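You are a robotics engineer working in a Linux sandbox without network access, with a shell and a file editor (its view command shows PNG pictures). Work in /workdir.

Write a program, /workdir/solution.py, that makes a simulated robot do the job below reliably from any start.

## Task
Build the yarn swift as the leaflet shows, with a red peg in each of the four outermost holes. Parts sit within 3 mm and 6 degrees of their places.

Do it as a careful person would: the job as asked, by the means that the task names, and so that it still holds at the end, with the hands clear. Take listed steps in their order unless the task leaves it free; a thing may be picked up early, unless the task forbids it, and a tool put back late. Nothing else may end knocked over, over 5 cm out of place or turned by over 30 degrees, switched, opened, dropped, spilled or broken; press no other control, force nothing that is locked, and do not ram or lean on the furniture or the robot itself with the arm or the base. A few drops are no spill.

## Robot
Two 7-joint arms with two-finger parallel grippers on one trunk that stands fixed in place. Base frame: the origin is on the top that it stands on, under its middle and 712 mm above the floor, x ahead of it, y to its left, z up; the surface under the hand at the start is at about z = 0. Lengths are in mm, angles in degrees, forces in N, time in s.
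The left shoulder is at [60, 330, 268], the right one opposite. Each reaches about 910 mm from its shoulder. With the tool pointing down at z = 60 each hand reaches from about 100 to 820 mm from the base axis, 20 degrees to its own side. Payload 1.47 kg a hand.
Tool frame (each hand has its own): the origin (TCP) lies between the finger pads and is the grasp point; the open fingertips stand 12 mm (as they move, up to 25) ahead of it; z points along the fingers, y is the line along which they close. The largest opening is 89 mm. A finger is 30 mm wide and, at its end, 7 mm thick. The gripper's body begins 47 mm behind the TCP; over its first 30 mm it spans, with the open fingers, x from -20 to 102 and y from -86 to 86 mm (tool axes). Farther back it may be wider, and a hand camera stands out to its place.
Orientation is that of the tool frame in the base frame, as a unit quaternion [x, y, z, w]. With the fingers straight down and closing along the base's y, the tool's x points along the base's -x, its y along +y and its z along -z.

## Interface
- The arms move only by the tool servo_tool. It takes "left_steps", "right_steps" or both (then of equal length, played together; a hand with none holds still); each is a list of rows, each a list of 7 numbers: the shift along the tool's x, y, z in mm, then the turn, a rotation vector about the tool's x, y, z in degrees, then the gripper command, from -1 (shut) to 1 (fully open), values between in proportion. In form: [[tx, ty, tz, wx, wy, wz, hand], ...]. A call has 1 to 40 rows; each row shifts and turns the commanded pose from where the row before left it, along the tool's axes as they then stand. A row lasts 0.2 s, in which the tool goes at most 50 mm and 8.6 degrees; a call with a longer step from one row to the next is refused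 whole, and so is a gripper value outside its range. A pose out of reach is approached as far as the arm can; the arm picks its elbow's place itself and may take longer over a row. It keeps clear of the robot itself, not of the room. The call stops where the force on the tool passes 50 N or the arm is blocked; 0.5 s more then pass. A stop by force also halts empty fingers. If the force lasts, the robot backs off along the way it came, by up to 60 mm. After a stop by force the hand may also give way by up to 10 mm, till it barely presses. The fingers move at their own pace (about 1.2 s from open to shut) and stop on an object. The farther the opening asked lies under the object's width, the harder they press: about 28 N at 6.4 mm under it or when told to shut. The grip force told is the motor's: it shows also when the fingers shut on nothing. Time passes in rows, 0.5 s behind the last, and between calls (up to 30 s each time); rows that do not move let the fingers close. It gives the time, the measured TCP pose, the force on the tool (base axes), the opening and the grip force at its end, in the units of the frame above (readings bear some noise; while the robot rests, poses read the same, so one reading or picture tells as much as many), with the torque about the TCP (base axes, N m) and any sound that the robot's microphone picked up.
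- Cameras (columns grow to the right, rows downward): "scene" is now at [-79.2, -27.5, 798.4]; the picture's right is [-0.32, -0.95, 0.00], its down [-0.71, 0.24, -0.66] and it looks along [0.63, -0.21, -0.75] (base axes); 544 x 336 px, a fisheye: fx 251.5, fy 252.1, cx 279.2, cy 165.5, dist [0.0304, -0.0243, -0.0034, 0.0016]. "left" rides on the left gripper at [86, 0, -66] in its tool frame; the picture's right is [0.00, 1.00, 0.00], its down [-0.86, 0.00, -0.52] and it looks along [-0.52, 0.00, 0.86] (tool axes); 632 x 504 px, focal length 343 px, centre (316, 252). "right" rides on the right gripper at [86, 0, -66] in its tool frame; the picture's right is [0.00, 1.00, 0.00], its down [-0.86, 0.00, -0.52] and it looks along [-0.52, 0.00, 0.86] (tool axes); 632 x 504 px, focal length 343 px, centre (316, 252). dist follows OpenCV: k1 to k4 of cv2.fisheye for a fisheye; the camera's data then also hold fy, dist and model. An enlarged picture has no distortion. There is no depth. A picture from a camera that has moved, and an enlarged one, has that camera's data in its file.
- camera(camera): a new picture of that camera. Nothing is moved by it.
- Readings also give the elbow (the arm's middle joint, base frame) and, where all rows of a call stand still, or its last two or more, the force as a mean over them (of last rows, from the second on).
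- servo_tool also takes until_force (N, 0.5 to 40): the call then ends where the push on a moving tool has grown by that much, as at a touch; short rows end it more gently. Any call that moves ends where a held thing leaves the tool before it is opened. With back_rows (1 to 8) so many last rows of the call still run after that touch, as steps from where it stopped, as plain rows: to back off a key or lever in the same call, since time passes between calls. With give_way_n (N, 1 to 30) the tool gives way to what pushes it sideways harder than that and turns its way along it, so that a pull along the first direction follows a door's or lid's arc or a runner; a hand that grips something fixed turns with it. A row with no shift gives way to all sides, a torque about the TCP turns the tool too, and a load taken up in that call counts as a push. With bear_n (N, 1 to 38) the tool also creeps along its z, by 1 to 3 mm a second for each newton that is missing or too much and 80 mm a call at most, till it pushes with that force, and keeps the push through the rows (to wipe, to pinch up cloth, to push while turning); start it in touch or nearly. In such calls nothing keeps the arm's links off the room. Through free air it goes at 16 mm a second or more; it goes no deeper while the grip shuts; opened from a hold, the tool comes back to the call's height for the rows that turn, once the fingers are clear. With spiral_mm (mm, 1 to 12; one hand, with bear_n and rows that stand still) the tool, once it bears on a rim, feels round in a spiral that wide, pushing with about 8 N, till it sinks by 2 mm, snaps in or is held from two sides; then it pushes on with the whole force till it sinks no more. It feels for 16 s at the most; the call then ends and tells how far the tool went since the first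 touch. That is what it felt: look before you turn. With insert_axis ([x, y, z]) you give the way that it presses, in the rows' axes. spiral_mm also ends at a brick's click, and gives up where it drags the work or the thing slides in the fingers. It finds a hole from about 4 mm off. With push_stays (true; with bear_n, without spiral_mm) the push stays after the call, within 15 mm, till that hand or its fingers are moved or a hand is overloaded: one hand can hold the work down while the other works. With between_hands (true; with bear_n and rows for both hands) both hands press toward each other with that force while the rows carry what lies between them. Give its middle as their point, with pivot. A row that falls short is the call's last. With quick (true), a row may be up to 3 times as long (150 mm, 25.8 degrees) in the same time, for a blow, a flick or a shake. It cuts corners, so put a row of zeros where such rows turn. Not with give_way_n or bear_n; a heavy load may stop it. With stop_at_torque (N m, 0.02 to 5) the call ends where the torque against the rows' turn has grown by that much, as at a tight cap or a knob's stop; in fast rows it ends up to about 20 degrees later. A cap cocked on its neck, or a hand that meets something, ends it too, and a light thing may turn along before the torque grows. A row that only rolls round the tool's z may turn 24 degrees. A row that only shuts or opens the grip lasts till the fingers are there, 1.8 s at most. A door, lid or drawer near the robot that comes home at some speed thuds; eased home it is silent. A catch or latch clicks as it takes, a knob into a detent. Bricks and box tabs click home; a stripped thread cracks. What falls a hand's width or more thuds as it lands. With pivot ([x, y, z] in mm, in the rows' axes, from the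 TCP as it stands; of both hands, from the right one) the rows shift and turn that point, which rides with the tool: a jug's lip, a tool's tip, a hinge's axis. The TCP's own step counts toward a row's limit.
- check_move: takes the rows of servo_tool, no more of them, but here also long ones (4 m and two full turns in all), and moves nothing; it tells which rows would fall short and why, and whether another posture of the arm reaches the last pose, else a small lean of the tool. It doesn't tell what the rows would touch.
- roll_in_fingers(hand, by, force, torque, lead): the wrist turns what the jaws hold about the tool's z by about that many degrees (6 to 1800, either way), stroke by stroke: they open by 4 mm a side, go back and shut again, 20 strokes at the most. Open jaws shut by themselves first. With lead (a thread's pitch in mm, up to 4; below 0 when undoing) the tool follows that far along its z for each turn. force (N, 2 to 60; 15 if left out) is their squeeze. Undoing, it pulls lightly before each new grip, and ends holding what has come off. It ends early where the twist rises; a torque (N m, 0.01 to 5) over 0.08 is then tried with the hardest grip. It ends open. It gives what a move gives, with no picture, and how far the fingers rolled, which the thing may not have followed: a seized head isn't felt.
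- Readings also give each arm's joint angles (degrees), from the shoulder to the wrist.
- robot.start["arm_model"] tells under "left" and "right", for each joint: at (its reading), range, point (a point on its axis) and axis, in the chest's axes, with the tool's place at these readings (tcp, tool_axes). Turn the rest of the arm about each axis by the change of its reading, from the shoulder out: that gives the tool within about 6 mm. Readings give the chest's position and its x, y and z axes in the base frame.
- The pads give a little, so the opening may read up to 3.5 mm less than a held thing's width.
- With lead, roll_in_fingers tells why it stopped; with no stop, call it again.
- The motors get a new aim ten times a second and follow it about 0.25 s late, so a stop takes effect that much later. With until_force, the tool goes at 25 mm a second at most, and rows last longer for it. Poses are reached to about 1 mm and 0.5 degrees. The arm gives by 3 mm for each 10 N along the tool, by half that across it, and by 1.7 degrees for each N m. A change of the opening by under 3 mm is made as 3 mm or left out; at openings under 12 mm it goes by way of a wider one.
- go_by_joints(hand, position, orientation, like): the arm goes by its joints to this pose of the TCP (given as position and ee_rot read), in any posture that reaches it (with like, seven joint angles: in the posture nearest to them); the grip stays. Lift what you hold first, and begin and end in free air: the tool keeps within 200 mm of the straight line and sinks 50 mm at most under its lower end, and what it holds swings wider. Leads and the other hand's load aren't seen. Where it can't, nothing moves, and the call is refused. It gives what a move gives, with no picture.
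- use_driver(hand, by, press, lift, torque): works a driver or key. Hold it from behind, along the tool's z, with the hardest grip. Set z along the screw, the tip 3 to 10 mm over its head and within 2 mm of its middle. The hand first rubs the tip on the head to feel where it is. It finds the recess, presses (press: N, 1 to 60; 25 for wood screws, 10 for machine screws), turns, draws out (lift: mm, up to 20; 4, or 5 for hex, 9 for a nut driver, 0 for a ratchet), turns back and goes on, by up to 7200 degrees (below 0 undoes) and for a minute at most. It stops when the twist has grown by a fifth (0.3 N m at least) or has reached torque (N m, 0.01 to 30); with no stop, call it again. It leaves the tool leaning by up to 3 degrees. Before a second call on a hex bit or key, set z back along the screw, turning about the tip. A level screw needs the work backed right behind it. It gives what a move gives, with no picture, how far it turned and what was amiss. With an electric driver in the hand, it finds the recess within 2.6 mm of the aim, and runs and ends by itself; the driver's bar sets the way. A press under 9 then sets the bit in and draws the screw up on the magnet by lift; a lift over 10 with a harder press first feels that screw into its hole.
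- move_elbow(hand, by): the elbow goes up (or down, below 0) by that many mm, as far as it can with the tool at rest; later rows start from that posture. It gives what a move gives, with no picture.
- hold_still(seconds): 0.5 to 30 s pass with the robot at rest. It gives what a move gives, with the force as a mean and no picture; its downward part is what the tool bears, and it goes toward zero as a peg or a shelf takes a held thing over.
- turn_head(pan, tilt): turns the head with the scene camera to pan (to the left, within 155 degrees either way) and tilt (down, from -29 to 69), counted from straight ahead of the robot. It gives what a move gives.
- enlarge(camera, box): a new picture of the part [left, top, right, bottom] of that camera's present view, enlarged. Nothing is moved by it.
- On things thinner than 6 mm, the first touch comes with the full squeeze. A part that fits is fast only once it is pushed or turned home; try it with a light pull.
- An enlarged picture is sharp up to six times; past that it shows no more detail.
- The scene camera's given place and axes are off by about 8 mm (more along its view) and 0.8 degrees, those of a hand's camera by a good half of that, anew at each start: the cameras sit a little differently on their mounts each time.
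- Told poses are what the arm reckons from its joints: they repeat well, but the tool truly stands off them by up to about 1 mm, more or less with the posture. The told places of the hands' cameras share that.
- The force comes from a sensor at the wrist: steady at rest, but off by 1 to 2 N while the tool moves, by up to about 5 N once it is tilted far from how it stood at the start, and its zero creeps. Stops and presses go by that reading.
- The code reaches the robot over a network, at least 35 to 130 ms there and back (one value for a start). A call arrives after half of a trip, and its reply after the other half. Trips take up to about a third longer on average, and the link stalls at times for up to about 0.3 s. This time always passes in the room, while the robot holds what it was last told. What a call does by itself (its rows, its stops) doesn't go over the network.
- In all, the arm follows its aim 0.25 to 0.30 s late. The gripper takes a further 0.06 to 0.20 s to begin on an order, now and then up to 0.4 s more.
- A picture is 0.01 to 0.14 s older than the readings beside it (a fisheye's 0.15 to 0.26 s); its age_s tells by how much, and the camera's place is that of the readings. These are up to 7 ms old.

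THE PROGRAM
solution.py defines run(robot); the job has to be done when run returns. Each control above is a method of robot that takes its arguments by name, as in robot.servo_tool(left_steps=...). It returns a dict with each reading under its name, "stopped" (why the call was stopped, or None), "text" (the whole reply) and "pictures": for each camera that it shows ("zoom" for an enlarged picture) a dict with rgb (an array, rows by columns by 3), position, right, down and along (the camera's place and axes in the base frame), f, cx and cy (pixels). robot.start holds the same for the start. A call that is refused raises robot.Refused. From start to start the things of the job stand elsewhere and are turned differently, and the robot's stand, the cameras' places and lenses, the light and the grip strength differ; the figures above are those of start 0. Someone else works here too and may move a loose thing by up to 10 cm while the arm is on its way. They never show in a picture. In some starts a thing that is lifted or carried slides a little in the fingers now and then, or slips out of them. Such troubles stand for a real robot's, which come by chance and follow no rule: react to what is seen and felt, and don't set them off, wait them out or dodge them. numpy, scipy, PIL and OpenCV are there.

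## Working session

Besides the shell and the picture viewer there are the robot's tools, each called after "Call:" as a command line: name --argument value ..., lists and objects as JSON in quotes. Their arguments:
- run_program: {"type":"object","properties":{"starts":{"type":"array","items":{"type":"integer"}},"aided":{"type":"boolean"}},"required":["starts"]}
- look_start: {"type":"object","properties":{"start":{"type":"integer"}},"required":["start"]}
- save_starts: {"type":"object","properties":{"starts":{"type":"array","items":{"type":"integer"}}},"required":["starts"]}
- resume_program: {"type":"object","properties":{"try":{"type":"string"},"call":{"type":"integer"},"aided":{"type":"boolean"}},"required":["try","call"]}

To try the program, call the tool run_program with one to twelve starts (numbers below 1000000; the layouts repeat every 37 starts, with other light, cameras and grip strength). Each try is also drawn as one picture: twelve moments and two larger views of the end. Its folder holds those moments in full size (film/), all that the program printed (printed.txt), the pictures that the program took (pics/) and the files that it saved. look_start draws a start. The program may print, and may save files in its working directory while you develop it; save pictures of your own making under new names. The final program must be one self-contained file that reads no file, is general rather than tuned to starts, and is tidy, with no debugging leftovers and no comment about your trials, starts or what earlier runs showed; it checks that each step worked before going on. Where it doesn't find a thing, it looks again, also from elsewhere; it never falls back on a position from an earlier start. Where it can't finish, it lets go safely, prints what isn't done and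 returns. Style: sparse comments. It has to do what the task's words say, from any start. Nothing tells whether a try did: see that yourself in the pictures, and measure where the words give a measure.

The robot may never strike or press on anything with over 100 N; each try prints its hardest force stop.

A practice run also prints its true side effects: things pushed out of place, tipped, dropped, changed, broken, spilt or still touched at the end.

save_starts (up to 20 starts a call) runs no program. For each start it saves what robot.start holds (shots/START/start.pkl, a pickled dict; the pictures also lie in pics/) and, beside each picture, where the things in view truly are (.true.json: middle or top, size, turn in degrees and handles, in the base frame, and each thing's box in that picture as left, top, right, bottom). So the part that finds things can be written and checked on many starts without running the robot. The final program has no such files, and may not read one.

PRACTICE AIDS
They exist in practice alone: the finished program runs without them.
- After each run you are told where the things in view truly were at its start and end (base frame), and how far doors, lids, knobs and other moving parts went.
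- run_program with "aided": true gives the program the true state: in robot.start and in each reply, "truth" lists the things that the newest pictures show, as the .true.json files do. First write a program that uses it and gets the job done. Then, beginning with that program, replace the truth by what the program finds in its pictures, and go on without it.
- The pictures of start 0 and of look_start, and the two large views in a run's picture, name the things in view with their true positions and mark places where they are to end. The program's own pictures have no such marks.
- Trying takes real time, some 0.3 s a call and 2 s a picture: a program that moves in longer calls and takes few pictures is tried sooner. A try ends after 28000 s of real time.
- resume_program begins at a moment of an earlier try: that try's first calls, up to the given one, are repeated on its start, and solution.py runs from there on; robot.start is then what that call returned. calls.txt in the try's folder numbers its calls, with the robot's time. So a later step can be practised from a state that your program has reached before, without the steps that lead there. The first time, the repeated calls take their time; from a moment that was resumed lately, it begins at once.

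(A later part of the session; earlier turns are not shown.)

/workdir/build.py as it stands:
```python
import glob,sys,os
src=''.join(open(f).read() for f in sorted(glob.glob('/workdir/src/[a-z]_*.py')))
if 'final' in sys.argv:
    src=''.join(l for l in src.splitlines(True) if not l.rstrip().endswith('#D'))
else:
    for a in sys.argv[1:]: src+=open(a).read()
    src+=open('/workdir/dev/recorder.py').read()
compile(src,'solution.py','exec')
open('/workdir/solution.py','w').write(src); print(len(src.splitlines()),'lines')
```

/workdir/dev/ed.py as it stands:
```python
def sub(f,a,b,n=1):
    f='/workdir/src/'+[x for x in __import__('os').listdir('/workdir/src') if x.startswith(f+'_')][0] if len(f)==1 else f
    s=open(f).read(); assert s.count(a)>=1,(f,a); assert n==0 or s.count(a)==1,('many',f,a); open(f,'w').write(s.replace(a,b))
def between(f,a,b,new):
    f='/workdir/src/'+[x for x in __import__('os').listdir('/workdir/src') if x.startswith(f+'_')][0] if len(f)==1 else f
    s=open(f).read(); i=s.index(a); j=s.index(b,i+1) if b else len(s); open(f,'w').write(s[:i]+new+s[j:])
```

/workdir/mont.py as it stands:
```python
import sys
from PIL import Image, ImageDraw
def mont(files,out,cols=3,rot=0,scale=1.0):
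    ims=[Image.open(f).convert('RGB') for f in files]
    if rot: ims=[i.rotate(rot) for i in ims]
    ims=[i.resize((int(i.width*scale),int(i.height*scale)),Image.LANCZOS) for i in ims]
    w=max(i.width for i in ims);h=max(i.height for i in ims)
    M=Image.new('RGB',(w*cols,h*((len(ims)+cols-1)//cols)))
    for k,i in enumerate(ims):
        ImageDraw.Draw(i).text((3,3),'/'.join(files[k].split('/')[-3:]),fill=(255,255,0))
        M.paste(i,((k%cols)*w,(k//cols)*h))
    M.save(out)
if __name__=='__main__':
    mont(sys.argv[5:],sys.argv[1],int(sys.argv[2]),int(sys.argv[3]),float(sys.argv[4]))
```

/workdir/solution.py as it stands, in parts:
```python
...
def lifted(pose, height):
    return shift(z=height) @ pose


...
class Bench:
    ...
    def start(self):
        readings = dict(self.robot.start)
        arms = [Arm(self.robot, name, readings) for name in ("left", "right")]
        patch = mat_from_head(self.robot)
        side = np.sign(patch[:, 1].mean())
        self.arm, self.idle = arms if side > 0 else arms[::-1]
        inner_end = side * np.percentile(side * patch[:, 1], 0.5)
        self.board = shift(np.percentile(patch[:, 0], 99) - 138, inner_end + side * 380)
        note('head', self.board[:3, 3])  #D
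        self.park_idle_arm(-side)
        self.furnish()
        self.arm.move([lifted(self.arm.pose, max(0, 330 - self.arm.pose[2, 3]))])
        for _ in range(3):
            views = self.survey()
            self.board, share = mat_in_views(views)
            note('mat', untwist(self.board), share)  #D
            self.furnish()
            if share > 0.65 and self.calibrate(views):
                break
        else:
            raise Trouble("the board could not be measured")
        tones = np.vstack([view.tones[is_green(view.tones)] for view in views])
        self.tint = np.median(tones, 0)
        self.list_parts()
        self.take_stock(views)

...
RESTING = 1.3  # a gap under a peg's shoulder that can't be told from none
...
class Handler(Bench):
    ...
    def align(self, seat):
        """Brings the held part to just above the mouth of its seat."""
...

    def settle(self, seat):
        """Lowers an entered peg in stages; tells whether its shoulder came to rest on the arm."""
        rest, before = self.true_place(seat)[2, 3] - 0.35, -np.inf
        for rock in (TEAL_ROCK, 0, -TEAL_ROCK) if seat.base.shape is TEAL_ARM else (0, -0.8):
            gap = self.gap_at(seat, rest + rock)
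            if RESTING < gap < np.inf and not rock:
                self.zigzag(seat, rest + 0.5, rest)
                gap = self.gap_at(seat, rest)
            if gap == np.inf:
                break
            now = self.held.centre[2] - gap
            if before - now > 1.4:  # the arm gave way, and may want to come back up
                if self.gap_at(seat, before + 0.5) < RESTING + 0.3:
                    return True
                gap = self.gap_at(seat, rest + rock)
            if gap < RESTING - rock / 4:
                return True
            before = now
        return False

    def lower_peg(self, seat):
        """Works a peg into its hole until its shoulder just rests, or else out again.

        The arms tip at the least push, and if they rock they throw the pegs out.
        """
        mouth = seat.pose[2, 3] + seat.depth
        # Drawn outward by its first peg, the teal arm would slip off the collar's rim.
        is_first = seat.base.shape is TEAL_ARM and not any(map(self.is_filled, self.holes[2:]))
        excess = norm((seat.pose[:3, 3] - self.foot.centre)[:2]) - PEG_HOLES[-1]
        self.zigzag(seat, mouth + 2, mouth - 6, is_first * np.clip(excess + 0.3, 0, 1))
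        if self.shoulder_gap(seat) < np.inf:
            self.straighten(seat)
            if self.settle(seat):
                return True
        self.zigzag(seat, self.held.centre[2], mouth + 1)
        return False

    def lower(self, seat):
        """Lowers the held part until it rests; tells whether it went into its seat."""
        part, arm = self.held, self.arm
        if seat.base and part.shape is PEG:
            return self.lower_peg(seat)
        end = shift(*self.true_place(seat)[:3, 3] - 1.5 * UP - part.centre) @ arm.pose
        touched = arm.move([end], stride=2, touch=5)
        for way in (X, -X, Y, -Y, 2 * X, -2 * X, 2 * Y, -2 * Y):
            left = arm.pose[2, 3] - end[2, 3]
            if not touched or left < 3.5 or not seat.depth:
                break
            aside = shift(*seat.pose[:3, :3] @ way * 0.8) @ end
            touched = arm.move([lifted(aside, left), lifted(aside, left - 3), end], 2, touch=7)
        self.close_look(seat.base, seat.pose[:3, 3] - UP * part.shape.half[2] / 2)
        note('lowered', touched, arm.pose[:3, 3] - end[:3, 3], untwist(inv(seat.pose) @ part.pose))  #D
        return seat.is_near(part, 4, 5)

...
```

```bash
cd /workdir && python - <<'EOF'
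exec(open('dev/ed.py').read())
sub('g','    def settle(self, seat):','    def settle(self, seat, resting):')
sub('g','if RESTING < gap < np.inf and not rock:','if resting < gap < np.inf and not rock:')
sub('g','< RESTING + 0.3:','< resting + 0.3:')
sub('g','if gap < RESTING - rock / 4:','if gap < resting - rock / 4:')
sub('g','    def lower_peg(self, seat):','    def lower_peg(self, seat, resting):')
sub('g','if self.settle(seat):','if self.settle(seat, resting):')
sub('g','    def lower(self, seat):','    def lower(self, seat, attempt):')
sub('g','return self.lower_peg(seat)','return self.lower_peg(seat, RESTING + 0.4 * attempt)')
sub('g','''        for _ in range(3):
            self.align(seat)
            above = lifted(arm.pose, 5)
            if self.lower(seat):''','''        for attempt in range(3):
            self.align(seat)
            above = lifted(arm.pose, 5)
            if self.lower(seat, attempt):''')
EOF
grep -n "RESTING\|resting\|\.lower(\|lower_peg\|\.settle(" src/*.py; rm -rf src_bak10; cp -r src src_bak10; python build.py final; grep -nE "note\(|truth|#D|open\(|pickle" solution.py; awk 'length>100' solution.py | wc -l; cp solution.py dev/final_056.py; rm -f solution_final_v8.txt
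```

```text
src/g_handle.py:6:RESTING = 1.3  # a gap under a peg's shoulder that can't be told from none
src/g_handle.py:298:    def settle(self, seat, resting):
src/g_handle.py:303:            if resting < gap < np.inf and not rock:
src/g_handle.py:310:                if self.gap_at(seat, before + 0.5) < resting + 0.3:
src/g_handle.py:313:            if gap < resting - rock / 4:
src/g_handle.py:318:    def lower_peg(self, seat, resting):
src/g_handle.py:330:            if self.settle(seat, resting):
src/g_handle.py:339:            return self.lower_peg(seat, RESTING + 0.4 * attempt)
src/g_handle.py:398:            if self.lower(seat, attempt):
1957 lines
0
```

Call:
run_program --starts '[113,114,115,116,117,118,119,120,121,122,123,124]'

```text
start 113: the program ran to its end; ended at 706 s after 511 calls; force stops 0; side effects: none; picture: runs/056_start113/film.png
truly, at the start (base frame, mm): swift cross foot middle [328.0, -50.0, 18.0], turned 87.0 degrees; swift collar middle [357.0, -307.0, 17.0], turned 37.0 degrees; plain swift arm middle [150.0, -155.0, 15.0], turned -90.0 degrees; teal swift arm middle [171.0, -499.0, 15.0], turned 177.0 degrees; swift peg middle [255.0, -580.0, 53.0], turned -90.0 degrees; swift peg middle [255.0, -665.0, 53.0], turned -90.0 degrees; swift peg middle [345.0, -580.0, 53.0], turned -90.0 degrees; swift peg middle [345.0, -665.0, 53.0], turned -90.0 degrees; felt pen middle [612.0, -124.0, 298.0], turned 56.0 degrees; felt pen middle [629.0, -113.0, 295.0], turned -165.0 degrees; jute pouch middle [635.0, -93.0, 310.0], turned -90.0 degrees; sealed crayon case middle [625.0, 137.0, 422.0], turned -90.0 degrees; twine roll middle [624.0, -333.0, 322.0], turned -90.0 degrees; twine roll middle [624.0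, -333.0, 246.0], turned -90.0 degrees; yarn swift leaflet middle [510.0, -350.0, 133.0], turned -90.0 degrees; twine roll middle [624.0, -397.0, 322.0], turned -90.0 degrees
truly, at the end (base frame, mm): swift cross foot middle [283.0, -351.0, 18.0], turned 0.0 degrees; swift spindle middle [283.0, -352.0, 54.0], turned -147.0 degrees; swift collar middle [283.0, -351.0, 41.0], turned 16.0 degrees; plain swift arm middle [283.0, -352.0, 61.0], turned 134.0 degrees; teal swift arm middle [282.0, -352.0, 61.0], turned -136.0 degrees; swift peg middle [400.0, -238.0, 103.0], turned -5.0 degrees; swift peg middle [397.0, -471.0, 101.0], turned -45.0 degrees; swift peg middle [164.0, -468.0, 99.0], turned -106.0 degrees; swift peg middle [168.0, -233.0, 101.0], turned 1.0 degrees; coloured pencil middle [610.0, -701.0, 308.0], turned -133.0 degrees; coloured pencil middle [610.0, -720.0, 308.0], turned -146.0 degrees; coloured pencil middle [617.0, -670.0, 307.0], turned 117.0 degrees; coloured pencil middle [616.0, -728.0, 307.0], turned -155.0 degrees; paper towel roll middle [590.0, 433.0, 302.0], turned 90.0 degrees; jute pouch middle [635.0, -692.0, 310.0], turned -90.0 degrees; coloured pencil middle [654.0, -683.0, 310.0], turned -10.0 degrees
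truly, parts that move: left socket flap turns from 0 (shut) to 95 (open) degrees: -0 at the start, -0 to -0 on the way, -0 at the end
Looking again: the spindle can't be lined up
The yarn swift is built.

start 114: the program ran to its end; ended at 474 s after 344 calls; force stops 0; side effects: none; picture: runs/056_start114/film.png
truly, at the start (base frame, mm): swift cross foot middle [409.0, -17.0, 18.0], turned 111.0 degrees; swift spindle middle [255.0, -50.0, 50.0], turned -90.0 degrees; swift collar middle [325.0, -165.0, 17.0], turned -20.0 degrees; plain swift arm middle [150.0, -155.0, 15.0], turned -90.0 degrees; teal swift arm middle [130.0, -595.0, 15.0], turned 111.0 degrees; swift peg middle [255.0, -580.0, 53.0], turned -90.0 degrees; swift peg middle [255.0, -665.0, 53.0], turned -90.0 degrees; swift peg middle [345.0, -580.0, 53.0], turned -90.0 degrees; swift peg middle [345.0, -665.0, 53.0], turned -90.0 degrees; felt pen middle [612.0, -80.0, 302.0], turned -99.0 degrees; felt pen middle [612.0, -95.0, 302.0], turned 50.0 degrees; felt pen middle [612.0, -124.0, 298.0], turned 56.0 degrees; jute pouch middle [635.0, -93.0, 310.0], turned -90.0 degrees; sealed crayon case middle [625.0, 137.0, 422.0], turned -90.0 degrees; twine roll middle [624.0, -333.0, 246.0], turned -90.0 degrees; twine roll middle [624.0, -333.0, 322.0], turned -90.0 degrees
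truly, at the end (base frame, mm): swift cross foot middle [285.0, -350.0, 18.0], turned 0.0 degrees; swift spindle middle [285.0, -350.0, 54.0], turned -147.0 degrees; swift collar middle [285.0, -350.0, 41.0], turned -55.0 degrees; plain swift arm middle [285.0, -350.0, 61.0], turned 135.0 degrees; teal swift arm middle [285.0, -350.0, 61.0], turned -135.0 degrees; swift peg middle [401.0, -234.0, 101.0], turned -14.0 degrees; swift peg middle [400.0, -468.0, 101.0], turned -45.0 degrees; swift peg middle [168.0, -467.0, 101.0], turned -105.0 degrees; swift peg middle [169.0, -233.0, 101.0], turned 1.0 degrees; coloured pencil middle [610.0, -701.0, 308.0], turned -133.0 degrees; coloured pencil middle [610.0, -720.0, 308.0], turned -146.0 degrees; coloured pencil middle [617.0, -670.0, 307.0], turned 117.0 degrees; coloured pencil middle [616.0, -728.0, 307.0], turned -155.0 degrees; paper towel roll middle [590.0, 433.0, 302.0], turned 90.0 degrees; jute pouch middle [635.0, -692.0, 310.0], turned -90.0 degrees; coloured pencil middle [654.0, -683.0, 310.0], turned -10.0 degrees
truly, parts that move: left socket flap turns from 0 (shut) to 95 (open) degrees: -0 at the start, -0 to -0 on the way, -0 at the end
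The yarn swift is built.

start 115: the program ran to its end; ended at 477 s after 352 calls; force stops 0; side effects: none; picture: runs/056_start115/film.png
truly, at the start (base frame, mm): swift cross foot middle [365.0, -90.0, 18.0], turned -90.0 degrees; swift spindle middle [255.0, -50.0, 50.0], turned -90.0 degrees; swift collar middle [303.0, 4.0, 17.0], turned 150.0 degrees; plain swift arm middle [150.0, -155.0, 15.0], turned -90.0 degrees; teal swift arm middle [150.0, -545.0, 15.0], turned -90.0 degrees; swift peg middle [255.0, -580.0, 53.0], turned -90.0 degrees; swift peg middle [255.0, -665.0, 53.0], turned -90.0 degrees; swift peg middle [345.0, -580.0, 53.0], turned -90.0 degrees; swift peg middle [345.0, -665.0, 53.0], turned -90.0 degrees; felt pen middle [612.0, -95.0, 302.0], turned 50.0 degrees; felt pen middle [612.0, -124.0, 298.0], turned 56.0 degrees; felt pen middle [625.0, -99.0, 298.0], turned -103.0 degrees; jute pouch middle [635.0, -93.0, 310.0], turned -90.0 degrees; felt pen middle [629.0, -113.0, 295.0], turned -165.0 degrees; sealed crayon case middle [625.0, 136.0, 422.0], turned -90.0 degrees; twine roll middle [623.0, -333.0, 246.0], turned -90.0 degrees
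truly, at the end (base frame, mm): swift cross foot middle [286.0, -350.0, 18.0], turned 179.0 degrees; swift spindle middle [286.0, -350.0, 54.0], turned -147.0 degrees; swift collar middle [285.0, -350.0, 41.0], turned 91.0 degrees; plain swift arm middle [285.0, -350.0, 61.0], turned 134.0 degrees; teal swift arm middle [285.0, -350.0, 61.0], turned 43.0 degrees; swift peg middle [405.0, -237.0, 101.0], turned -17.0 degrees; swift peg middle [399.0, -469.0, 101.0], turned -46.0 degrees; swift peg middle [165.0, -462.0, 101.0], turned -107.0 degrees; swift peg middle [171.0, -231.0, 101.0], turned 0.0 degrees; coloured pencil middle [610.0, -663.0, 308.0], turned -167.0 degrees; coloured pencil middle [610.0, -701.0, 308.0], turned -133.0 degrees; coloured pencil middle [617.0, -671.0, 307.0], turned 117.0 degrees; coloured pencil middle [616.0, -728.0, 307.0], turned -155.0 degrees; paper towel roll middle [590.0, 433.0, 302.0], turned 90.0 degrees; coloured pencil middle [623.0, -714.0, 305.0], turned 143.0 degrees; jute pouch middle [635.0, -692.0, 310.0], turned -90.0 degrees
truly, parts that move: left socket flap turns from 0 (shut) to 95 (open) degrees: -0 at the start, -0 to -0 on the way, -0 at the end
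The yarn swift is built.

start 116: the program ran to its end; ended at 475 s after 357 calls; force stops 0; side effects: none; picture: runs/056_start116/film.png
truly, at the start (base frame, mm): swift cross foot middle [351.0, -316.0, 18.0], turned -87.0 degrees; swift spindle middle [255.0, -50.0, 50.0], turned -90.0 degrees; swift collar middle [336.0, -27.0, 17.0], turned 8.0 degrees; plain swift arm middle [129.0, -62.0, 15.0], turned 83.0 degrees; teal swift arm middle [149.0, -589.0, 15.0], turned 73.0 degrees; swift peg middle [255.0, -580.0, 53.0], turned -90.0 degrees; swift peg middle [255.0, -665.0, 53.0], turned -90.0 degrees; swift peg middle [345.0, -580.0, 53.0], turned -90.0 degrees; swift peg middle [345.0, -665.0, 53.0], turned -90.0 degrees; felt pen middle [612.0, -80.0, 302.0], turned -99.0 degrees; felt pen middle [612.0, -95.0, 302.0], turned 50.0 degrees; felt pen middle [625.0, -99.0, 298.0], turned -103.0 degrees; felt pen middle [612.0, -124.0, 298.0], turned 56.0 degrees; felt pen middle [629.0, -113.0, 295.0], turned -165.0 degrees; jute pouch middle [635.0, -93.0, 310.0], turned -90.0 degrees; felt pen middle [638.0, -104.0, 298.0], turned -89.0 degrees
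truly, at the end (base frame, mm): swift cross foot middle [285.0, -350.0, 18.0], turned 0.0 degrees; swift spindle middle [285.0, -350.0, 54.0], turned -147.0 degrees; swift collar middle [285.0, -349.0, 41.0], turned -44.0 degrees; plain swift arm middle [286.0, -350.0, 61.0], turned -45.0 degrees; teal swift arm middle [286.0, -350.0, 61.0], turned -135.0 degrees; swift peg middle [402.0, -233.0, 101.0], turned -15.0 degrees; swift peg middle [403.0, -465.0, 101.0], turned -44.0 degrees; swift peg middle [170.0, -466.0, 101.0], turned -105.0 degrees; swift peg middle [168.0, -234.0, 101.0], turned 1.0 degrees; coloured pencil middle [610.0, -701.0, 308.0], turned -133.0 degrees; coloured pencil middle [610.0, -720.0, 308.0], turned -146.0 degrees; coloured pencil middle [617.0, -670.0, 307.0], turned 117.0 degrees; coloured pencil middle [616.0, -728.0, 307.0], turned -155.0 degrees; paper towel roll middle [590.0, 433.0, 302.0], turned 90.0 degrees; jute pouch middle [635.0, -692.0, 310.0], turned -90.0 degrees; coloured pencil middle [654.0, -683.0, 310.0], turned -10.0 degrees
truly, parts that move: left socket flap turns from 0 (shut) to 95 (open) degrees: -0 at the start, -0 to -0 on the way, -0 at the end
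The yarn swift is built.

start 117: the program ran to its end; ended at 492 s after 356 calls; force stops 0; side effects: none; picture: runs/056_start117/film.png
truly, at the start (base frame, mm): swift cross foot middle [365.0, -90.0, 18.0], turned -90.0 degrees; swift collar middle [261.0, -5.0, 17.0], turned 109.0 degrees; plain swift arm middle [161.0, -194.0, 15.0], turned 87.0 degrees; teal swift arm middle [162.0, -587.0, 15.0], turned 75.0 degrees; swift peg middle [255.0, -580.0, 53.0], turned -90.0 degrees; swift peg middle [255.0, -665.0, 53.0], turned -90.0 degrees; swift peg middle [345.0, -580.0, 53.0], turned -90.0 degrees; swift peg middle [345.0, -665.0, 53.0], turned -90.0 degrees; felt pen middle [612.0, -95.0, 302.0], turned 50.0 degrees; felt pen middle [612.0, -124.0, 298.0], turned 56.0 degrees; felt pen middle [629.0, -113.0, 295.0], turned -165.0 degrees; jute pouch middle [635.0, -93.0, 310.0], turned -90.0 degrees; sealed crayon case middle [625.0, 136.0, 422.0], turned -90.0 degrees; twine roll middle [623.0, -333.0, 322.0], turned -90.0 degrees; twine roll middle [623.0, -333.0, 246.0], turned -90.0 degrees; twine roll middle [623.0, -397.0, 322.0], turned -90.0 degrees
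truly, at the end (base frame, mm): swift cross foot middle [286.0, -349.0, 18.0], turned -180.0 degrees; swift spindle middle [285.0, -350.0, 54.0], turned -150.0 degrees; swift collar middle [285.0, -349.0, 41.0], turned 41.0 degrees; plain swift arm middle [285.0, -349.0, 61.0], turned -45.0 degrees; teal swift arm middle [286.0, -349.0, 61.0], turned -135.0 degrees; swift peg middle [403.0, -234.0, 101.0], turned -15.0 degrees; swift peg middle [402.0, -466.0, 101.0], turned -45.0 degrees; swift peg middle [169.0, -466.0, 101.0], turned -105.0 degrees; swift peg middle [168.0, -233.0, 101.0], turned 1.0 degrees; coloured pencil middle [610.0, -701.0, 308.0], turned -133.0 degrees; coloured pencil middle [617.0, -671.0, 307.0], turned 117.0 degrees; coloured pencil middle [616.0, -728.0, 307.0], turned -155.0 degrees; paper towel roll middle [590.0, 433.0, 302.0], turned 90.0 degrees; jute pouch middle [635.0, -692.0, 310.0], turned -90.0 degrees; coloured pencil middle [654.0, -683.0, 310.0], turned -10.0 degrees; felt pen middle [611.0, -882.0, 305.0], turned -52.0 degrees
truly, parts that move: left socket flap turns from 0 (shut) to 95 (open) degrees: -0 at the start, -0 to -0 on the way, -0 at the end
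The yarn swift is built.

start 118: the program ran to its end; ended at 566 s after 393 calls; force stops 0; side effects: none; picture: runs/056_start118/film.png
truly, at the start (base frame, mm): swift cross foot middle [397.0, -55.0, 17.0], turned 5.0 degrees; swift spindle middle [255.0, -50.0, 50.0], turned -90.0 degrees; swift collar middle [351.0, -416.0, 17.0], turned -152.0 degrees; plain swift arm middle [154.0, -99.0, 15.0], turned 98.0 degrees; teal swift arm middle [126.0, -648.0, 15.0], turned -107.0 degrees; swift peg middle [255.0, -580.0, 53.0], turned -90.0 degrees; swift peg middle [255.0, -665.0, 53.0], turned -90.0 degrees; swift peg middle [345.0, -580.0, 53.0], turned -90.0 degrees; swift peg middle [345.0, -665.0, 53.0], turned -90.0 degrees; jute pouch middle [635.0, -93.0, 310.0], turned -90.0 degrees; twine roll middle [624.0, -333.0, 246.0], turned -90.0 degrees; sealed crayon case middle [625.0, 137.0, 422.0], turned -90.0 degrees; twine roll middle [624.0, -333.0, 322.0], turned -90.0 degrees; yarn swift leaflet middle [510.0, -350.0, 133.0], turned -90.0 degrees; twine roll middle [624.0, -397.0, 246.0], turned -90.0 degrees; big clear tub middle [624.0, -397.0, 296.0], turned -90.0 degrees
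truly, at the end (base frame, mm): swift cross foot middle [285.0, -349.0, 18.0], turned 0.0 degrees; swift spindle middle [285.0, -350.0, 54.0], turned -153.0 degrees; swift collar middle [285.0, -350.0, 41.0], turned -137.0 degrees; plain swift arm middle [285.0, -350.0, 61.0], turned -45.0 degrees; teal swift arm middle [285.0, -350.0, 61.0], turned 45.0 degrees; swift peg middle [402.0, -233.0, 101.0], turned -15.0 degrees; swift peg middle [402.0, -466.0, 101.0], turned -44.0 degrees; swift peg middle [168.0, -466.0, 101.0], turned -105.0 degrees; swift peg middle [168.0, -234.0, 101.0], turned 0.0 degrees; coloured pencil middle [610.0, -663.0, 308.0], turned -167.0 degrees; coloured pencil middle [610.0, -701.0, 308.0], turned -133.0 degrees; coloured pencil middle [610.0, -720.0, 308.0], turned -146.0 degrees; coloured pencil middle [617.0, -670.0, 307.0], turned 117.0 degrees; coloured pencil middle [616.0, -728.0, 307.0], turned -155.0 degrees; paper towel roll middle [590.0, 433.0, 302.0], turned 90.0 degrees; coloured pencil middle [623.0, -714.0, 305.0], turned 143.0 degrees
truly, parts that move: left socket flap turns from 0 (shut) to 95 (open) degrees: -0 at the start, -0 to -0 on the way, -0 at the end
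Looking again: the collar slipped out of the fingers
Looking again: stopped in row 5 (right hand): the held thing left the tool; the commanded pose is now the measured one
The yarn swift is built.

start 119: the program ran to its end; ended at 611 s after 426 calls; force stops 0; side effects: none; picture: runs/056_start119/film.png
truly, at the start (base frame, mm): swift cross foot middle [362.0, -12.0, 18.0], turned 96.0 degrees; swift spindle middle [255.0, 0.0, 50.0], turned -90.0 degrees; swift collar middle [208.0, -365.0, 17.0], turned -13.0 degrees; plain swift arm middle [150.0, -105.0, 15.0], turned -90.0 degrees; teal swift arm middle [131.0, -577.0, 15.0], turned -116.0 degrees; swift peg middle [255.0, -530.0, 53.0], turned -90.0 degrees; swift peg middle [255.0, -615.0, 53.0], turned -90.0 degrees; swift peg middle [345.0, -530.0, 53.0], turned -90.0 degrees; swift peg middle [345.0, -615.0, 53.0], turned -90.0 degrees; jute pouch middle [635.0, -43.0, 310.0], turned -90.0 degrees; twine roll middle [623.0, -283.0, 246.0], turned -90.0 degrees; twine roll middle [623.0, -283.0, 322.0], turned -90.0 degrees; yarn swift leaflet middle [510.0, -300.0, 133.0], turned -90.0 degrees; sealed crayon case middle [625.0, 186.0, 422.0], turned -90.0 degrees; big clear tub middle [623.0, -347.0, 296.0], turned -90.0 degrees; swift bottom foot middle [285.0, -300.0, 18.0], turned -90.0 degrees
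truly, at the end (base frame, mm): swift cross foot middle [285.0, -300.0, 18.0], turned 0.0 degrees; swift spindle middle [285.0, -300.0, 54.0], turned -131.0 degrees; swift collar middle [284.0, -300.0, 41.0], turned 18.0 degrees; plain swift arm middle [285.0, -299.0, 61.0], turned 135.0 degrees; teal swift arm middle [285.0, -299.0, 61.0], turned 45.0 degrees; swift peg middle [402.0, -183.0, 99.0], turned -5.0 degrees; swift peg middle [402.0, -416.0, 101.0], turned -43.0 degrees; swift peg middle [169.0, -415.0, 103.0], turned -89.0 degrees; swift peg middle [168.0, -183.0, 101.0], turned 13.0 degrees; coloured pencil middle [610.0, -651.0, 308.0], turned -133.0 degrees; coloured pencil middle [610.0, -671.0, 308.0], turned -146.0 degrees; coloured pencil middle [617.0, -621.0, 307.0], turned 117.0 degrees; coloured pencil middle [616.0, -678.0, 307.0], turned -155.0 degrees; paper towel roll middle [590.0, 483.0, 302.0], turned 90.0 degrees; jute pouch middle [635.0, -642.0, 310.0], turned -90.0 degrees; coloured pencil middle [654.0, -633.0, 310.0], turned -10.0 degrees
truly, parts that move: left socket flap turns from 0 (shut) to 95 (open) degrees: -0 at the start, -0 to -0 on the way, -0 at the end
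The yarn swift is built.

start 120: the program ran to its end; ended at 479 s after 355 calls; force stops 0; side effects: none; picture: runs/056_start120/film.png
truly, at the start (base frame, mm): swift cross foot middle [377.0, -281.0, 18.0], turned -91.0 degrees; swift spindle middle [255.0, -50.0, 50.0], turned -90.0 degrees; swift collar middle [244.0, -180.0, 17.0], turned -84.0 degrees; plain swift arm middle [150.0, -155.0, 15.0], turned -90.0 degrees; teal swift arm middle [138.0, -644.0, 15.0], turned 73.0 degrees; swift peg middle [255.0, -580.0, 53.0], turned -90.0 degrees; swift peg middle [255.0, -665.0, 53.0], turned -90.0 degrees; swift peg middle [345.0, -580.0, 53.0], turned -90.0 degrees; swift peg middle [345.0, -665.0, 53.0], turned -90.0 degrees; jute pouch middle [635.0, -93.0, 310.0], turned -90.0 degrees; sealed crayon case middle [625.0, 137.0, 422.0], turned -90.0 degrees; twine roll middle [624.0, -333.0, 322.0], turned -90.0 degrees; twine roll middle [624.0, -333.0, 246.0], turned -90.0 degrees; yarn swift leaflet middle [510.0, -350.0, 133.0], turned -90.0 degrees; twine roll middle [624.0, -397.0, 322.0], turned -90.0 degrees; big clear tub middle [624.0, -397.0, 296.0], turned -90.0 degrees
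truly, at the end (base frame, mm): swift cross foot middle [285.0, -350.0, 18.0], turned 180.0 degrees; swift spindle middle [284.0, -350.0, 54.0], turned -149.0 degrees; swift collar middle [284.0, -350.0, 41.0], turned -134.0 degrees; plain swift arm middle [284.0, -350.0, 61.0], turned 134.0 degrees; teal swift arm middle [284.0, -350.0, 61.0], turned -136.0 degrees; swift peg middle [402.0, -235.0, 101.0], turned -15.0 degrees; swift peg middle [398.0, -468.0, 101.0], turned -45.0 degrees; swift peg middle [165.0, -465.0, 101.0], turned -106.0 degrees; swift peg middle [168.0, -231.0, 101.0], turned 1.0 degrees; coloured pencil middle [610.0, -663.0, 308.0], turned -167.0 degrees; coloured pencil middle [610.0, -701.0, 308.0], turned -133.0 degrees; coloured pencil middle [610.0, -720.0, 308.0], turned -146.0 degrees; coloured pencil middle [617.0, -670.0, 307.0], turned 117.0 degrees; coloured pencil middle [616.0, -728.0, 307.0], turned -155.0 degrees; paper towel roll middle [590.0, 433.0, 302.0], turned 90.0 degrees; jute pouch middle [635.0, -692.0, 310.0], turned -90.0 degrees
truly, parts that move: left socket flap turns from 0 (shut) to 95 (open) degrees: -0 at the start, -0 to -0 on the way, -0 at the end
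The yarn swift is built.

start 121: the program ran to its end; ended at 493 s after 363 calls; force stops 0; side effects: none; picture: runs/056_start121/film.png
truly, at the start (base frame, mm): swift cross foot middle [401.0, 547.0, 17.0], turned 0.0 degrees; swift spindle middle [255.0, 550.0, 50.0], turned -90.0 degrees; swift collar middle [267.0, 606.0, 17.0], turned 162.0 degrees; plain swift arm middle [115.0, 453.0, 15.0], turned 7.0 degrees; teal swift arm middle [219.0, -122.0, 15.0], turned -1.0 degrees; swift peg middle [255.0, 20.0, 53.0], turned -90.0 degrees; swift peg middle [255.0, -65.0, 53.0], turned -90.0 degrees; swift peg middle [345.0, 20.0, 53.0], turned -90.0 degrees; swift peg middle [345.0, -65.0, 53.0], turned -90.0 degrees; twine roll middle [624.0, 139.0, 322.0], turned -90.0 degrees; twine roll middle [624.0, 139.0, 246.0], turned -90.0 degrees; coloured pencil middle [610.0, -101.0, 308.0], turned -133.0 degrees; coloured pencil middle [610.0, -121.0, 308.0], turned -146.0 degrees; big clear tub middle [624.0, 203.0, 296.0], turned -90.0 degrees; twine roll middle [624.0, 203.0, 322.0], turned -90.0 degrees; coloured pencil middle [623.0, -114.0, 305.0], turned 143.0 degrees
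truly, at the end (base frame, mm): swift cross foot middle [285.0, 252.0, 18.0], turned 0.0 degrees; swift spindle middle [285.0, 251.0, 54.0], turned -165.0 degrees; swift collar middle [285.0, 251.0, 41.0], turned 97.0 degrees; plain swift arm middle [285.0, 252.0, 61.0], turned -45.0 degrees; teal swift arm middle [285.0, 251.0, 61.0], turned 45.0 degrees; swift peg middle [401.0, 368.0, 101.0], turned -29.0 degrees; swift peg middle [403.0, 136.0, 101.0], turned -59.0 degrees; swift peg middle [169.0, 135.0, 101.0], turned -105.0 degrees; swift peg middle [168.0, 368.0, 101.0], turned -15.0 degrees; jute pouch middle [635.0, -92.0, 310.0], turned -90.0 degrees; felt pen middle [612.0, -479.0, 296.0], turned -88.0 degrees; felt pen middle [612.0, -501.0, 296.0], turned 147.0 degrees; felt pen middle [612.0, -520.0, 296.0], turned 142.0 degrees; felt pen middle [612.0, -536.0, 300.0], turned -111.0 degrees; felt pen middle [612.0, -342.0, 301.0], turned 140.0 degrees; felt pen middle [611.0, -328.0, 305.0], turned -41.0 degrees
The yarn swift is built.

start 122: the program ran to its end; ended at 489 s after 354 calls; force stops 0; side effects: none; picture: runs/056_start122/film.png
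truly, at the start (base frame, mm): swift cross foot middle [387.0, 44.0, 18.0], turned -166.0 degrees; swift spindle middle [255.0, 50.0, 50.0], turned -90.0 degrees; swift collar middle [341.0, -76.0, 17.0], turned -164.0 degrees; plain swift arm middle [150.0, -55.0, 15.0], turned -90.0 degrees; teal swift arm middle [127.0, -571.0, 15.0], turned -71.0 degrees; swift peg middle [255.0, -480.0, 53.0], turned -90.0 degrees; swift peg middle [255.0, -565.0, 53.0], turned -90.0 degrees; swift peg middle [345.0, -565.0, 53.0], turned -90.0 degrees; felt pen middle [612.0, 5.0, 302.0], turned 50.0 degrees; felt pen middle [612.0, 20.0, 302.0], turned -99.0 degrees; felt pen middle [625.0, 1.0, 298.0], turned -103.0 degrees; felt pen middle [629.0, -13.0, 295.0], turned -165.0 degrees; felt pen middle [613.0, 36.0, 298.0], turned -100.0 degrees; felt pen middle [623.0, 43.0, 298.0], turned 55.0 degrees; jute pouch middle [635.0, 7.0, 310.0], turned -90.0 degrees; twine roll middle [624.0, -233.0, 322.0], turned -90.0 degrees
truly, at the end (base frame, mm): swift cross foot middle [285.0, -250.0, 18.0], turned 180.0 degrees; swift spindle middle [284.0, -250.0, 54.0], turned -134.0 degrees; swift collar middle [284.0, -250.0, 41.0], turned 169.0 degrees; plain swift arm middle [284.0, -250.0, 61.0], turned 135.0 degrees; teal swift arm middle [284.0, -250.0, 61.0], turned 45.0 degrees; swift peg middle [401.0, -134.0, 101.0], turned -29.0 degrees; swift peg middle [168.0, -133.0, 101.0], turned 15.0 degrees; swift peg middle [401.0, -366.0, 101.0], turned -60.0 degrees; felt pen middle [613.0, 36.0, 298.0], turned -100.0 degrees; felt pen middle [612.0, 20.0, 302.0], turned -99.0 degrees; felt pen middle [612.0, 5.0, 302.0], turned 50.0 degrees; felt pen middle [612.0,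 -24.0, 298.0], turned 56.0 degrees; paper towel roll middle [590.0, 533.0, 302.0], turned 90.0 degrees; jute pouch middle [635.0, 7.0, 310.0], turned -90.0 degrees; sealed crayon case middle [625.0, 237.0, 422.0], turned -90.0 degrees; twine roll middle [624.0, -233.0, 322.0], turned -90.0 degrees
truly, parts that move: left socket flap turns from 0 (shut) to 95 (open) degrees: -0 at the start, -0 to -0 on the way, -0 at the end
The yarn swift is built.

start 123: the program ran to its end; ended at 539 s after 388 calls; force stops 0; side effects: none; picture: runs/056_start123/film.png
truly, at the start (base frame, mm): swift cross foot middle [365.0, 110.0, 18.0], turned -90.0 degrees; swift spindle middle [255.0, 150.0, 50.0], turned -90.0 degrees; swift collar middle [205.0, 167.0, 17.0], turned 67.0 degrees; plain swift arm middle [150.0, 45.0, 15.0], turned -90.0 degrees; teal swift arm middle [209.0, -173.0, 15.0], turned -91.0 degrees; swift peg middle [255.0, -380.0, 53.0], turned -90.0 degrees; swift peg middle [255.0, -465.0, 53.0], turned -90.0 degrees; swift peg middle [345.0, -380.0, 53.0], turned -90.0 degrees; swift peg middle [345.0, -465.0, 53.0], turned -90.0 degrees; twine roll middle [624.0, -133.0, 246.0], turned -90.0 degrees; big clear tub middle [624.0, -197.0, 296.0], turned -90.0 degrees; twine roll middle [624.0, -197.0, 322.0], turned -90.0 degrees; twine roll middle [624.0, -197.0, 246.0], turned -90.0 degrees; felt pen middle [612.0, 76.0, 298.0], turned 56.0 degrees; big tub lid middle [624.0, -197.0, 394.0], turned -90.0 degrees; yarn swift leaflet middle [510.0, -150.0, 133.0], turned -90.0 degrees
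truly, at the end (base frame, mm): swift cross foot middle [284.0, -150.0, 18.0], turned -180.0 degrees; swift spindle middle [285.0, -150.0, 54.0], turned -120.0 degrees; swift collar middle [285.0, -149.0, 41.0], turned 47.0 degrees; plain swift arm middle [285.0, -151.0, 61.0], turned 135.0 degrees; teal swift arm middle [285.0, -150.0, 61.0], turned -135.0 degrees; swift peg middle [402.0, -34.0, 101.0], turned -34.0 degrees; swift peg middle [401.0, -268.0, 101.0], turned -46.0 degrees; swift peg middle [167.0, -266.0, 101.0], turned -45.0 degrees; swift peg middle [169.0, -33.0, 101.0], turned 1.0 degrees; coloured pencil middle [610.0, -501.0, 308.0], turned -133.0 degrees; coloured pencil middle [610.0, -520.0, 308.0], turned -146.0 degrees; jute pouch middle [635.0, -492.0, 310.0], turned -90.0 degrees; coloured pencil middle [652.0, -503.0, 310.0], turned 95.0 degrees; coloured pencil middle [654.0, -483.0, 310.0], turned -10.0 degrees; twine roll middle [624.0, -261.0, 322.0], turned -90.0 degrees; twine roll middle [624.0, -261.0, 246.0], turned -90.0 degrees
The yarn swift is built.

start 124: the program ran to its end; ended at 493 s after 360 calls; force stops 0; side effects: none; picture: runs/056_start124/film.png
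truly, at the start (base frame, mm): swift cross foot middle [320.0, -83.0, 18.0], turned 93.0 degrees; swift collar middle [386.0, -19.0, 17.0], turned -132.0 degrees; plain swift arm middle [150.0, -155.0, 15.0], turned -90.0 degrees; teal swift arm middle [150.0, -545.0, 15.0], turned -90.0 degrees; swift peg middle [255.0, -580.0, 53.0], turned -90.0 degrees; swift peg middle [255.0, -665.0, 53.0], turned -90.0 degrees; swift peg middle [345.0, -580.0, 53.0], turned -90.0 degrees; swift peg middle [345.0, -665.0, 53.0], turned -90.0 degrees; jute pouch middle [635.0, -93.0, 310.0], turned -90.0 degrees; twine roll middle [623.0, -333.0, 246.0], turned -90.0 degrees; twine roll middle [623.0, -333.0, 322.0], turned -90.0 degrees; sealed crayon case middle [625.0, 136.0, 422.0], turned -90.0 degrees; yarn swift leaflet middle [510.0, -350.0, 133.0], turned -90.0 degrees; big clear tub middle [623.0, -397.0, 296.0], turned -90.0 degrees; twine roll middle [623.0, -397.0, 246.0], turned -90.0 degrees; twine roll middle [623.0, -397.0, 322.0], turned -90.0 degrees
truly, at the end (base frame, mm): swift cross foot middle [285.0, -349.0, 18.0], turned 0.0 degrees; swift spindle middle [285.0, -349.0, 54.0], turned -148.0 degrees; swift collar middle [285.0, -349.0, 41.0], turned 177.0 degrees; plain swift arm middle [286.0, -349.0, 61.0], turned 135.0 degrees; teal swift arm middle [285.0, -349.0, 61.0], turned 45.0 degrees; swift peg middle [403.0, -233.0, 101.0], turned -15.0 degrees; swift peg middle [403.0, -465.0, 101.0], turned -45.0 degrees; swift peg middle [168.0, -465.0, 101.0], turned -105.0 degrees; swift peg middle [169.0, -233.0, 101.0], turned 1.0 degrees; coloured pencil middle [610.0, -663.0, 308.0], turned -167.0 degrees; coloured pencil middle [610.0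, -701.0, 308.0], turned -133.0 degrees; coloured pencil middle [610.0, -721.0, 308.0], turned -146.0 degrees; coloured pencil middle [617.0, -671.0, 307.0], turned 117.0 degrees; coloured pencil middle [616.0, -728.0, 307.0], turned -155.0 degrees; paper towel roll middle [590.0, 433.0, 302.0], turned 90.0 degrees; jute pouch middle [635.0, -692.0, 310.0], turned -90.0 degrees
truly, parts that move: left socket flap turns from 0 (shut) to 95 (open) degrees: -0 at the start, -0 to -0 on the way, -0 at the end
The yarn swift is built.
```

```bash
cd /workdir && cmp solution.py dev/final_056.py && echo same && ls runs/056_start122 && ls runs/056_start122/pics/*_right.png | tail -6 && ls runs/056_start122/pics | tail -12 && cat runs/056_start122/printed.txt && ls runs/056_start122/film
```

```text
same
calls.txt
film
film.png
pics
printed.txt
solution.py
runs/056_start122/pics/370_right.png
runs/056_start122/pics/374_right.png
runs/056_start122/pics/383_right.png
runs/056_start122/pics/386_right.png
runs/056_start122/pics/389_right.png
runs/056_start122/pics/392_right.png
374_right.json
374_right.png
375_zoom.json
375_zoom.png
383_right.json
383_right.png
386_right.json
386_right.png
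389_right.json
389_right.png
392_right.json
392_right.png
The yarn swift is built.
00_0s.png
01_25s.png
02_46s.png
03_86s.png
04_112s.png
05_136s.png
06_173s.png
07_211s.png
08_268s.png
09_342s.png
10_408s.png
11_489s.png
```

```bash
cd /workdir && ls runs/056_start113 && cat runs/056_start113/printed.txt && ls runs/056_start113/film
```

```text
calls.txt
film
film.png
pics
printed.txt
solution.py
Looking again: the spindle can't be lined up
The yarn swift is built.
00_0s.png
01_24s.png
02_58s.png
03_96s.png
04_131s.png
05_169s.png
06_232s.png
07_291s.png
08_366s.png
09_459s.png
10_601s.png
11_706s.png
```

```bash
cd /workdir && python mont.py pics/a122.png 2 0 0.9 runs/056_start122/pics/383_right.png runs/056_start122/pics/386_right.png runs/056_start122/pics/389_right.png runs/056_start122/pics/392_right.png && ls -la pics/a122.png
```

```text
-rw-r--r-- 1 agent agent 1297086 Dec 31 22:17 pics/a122.png
```

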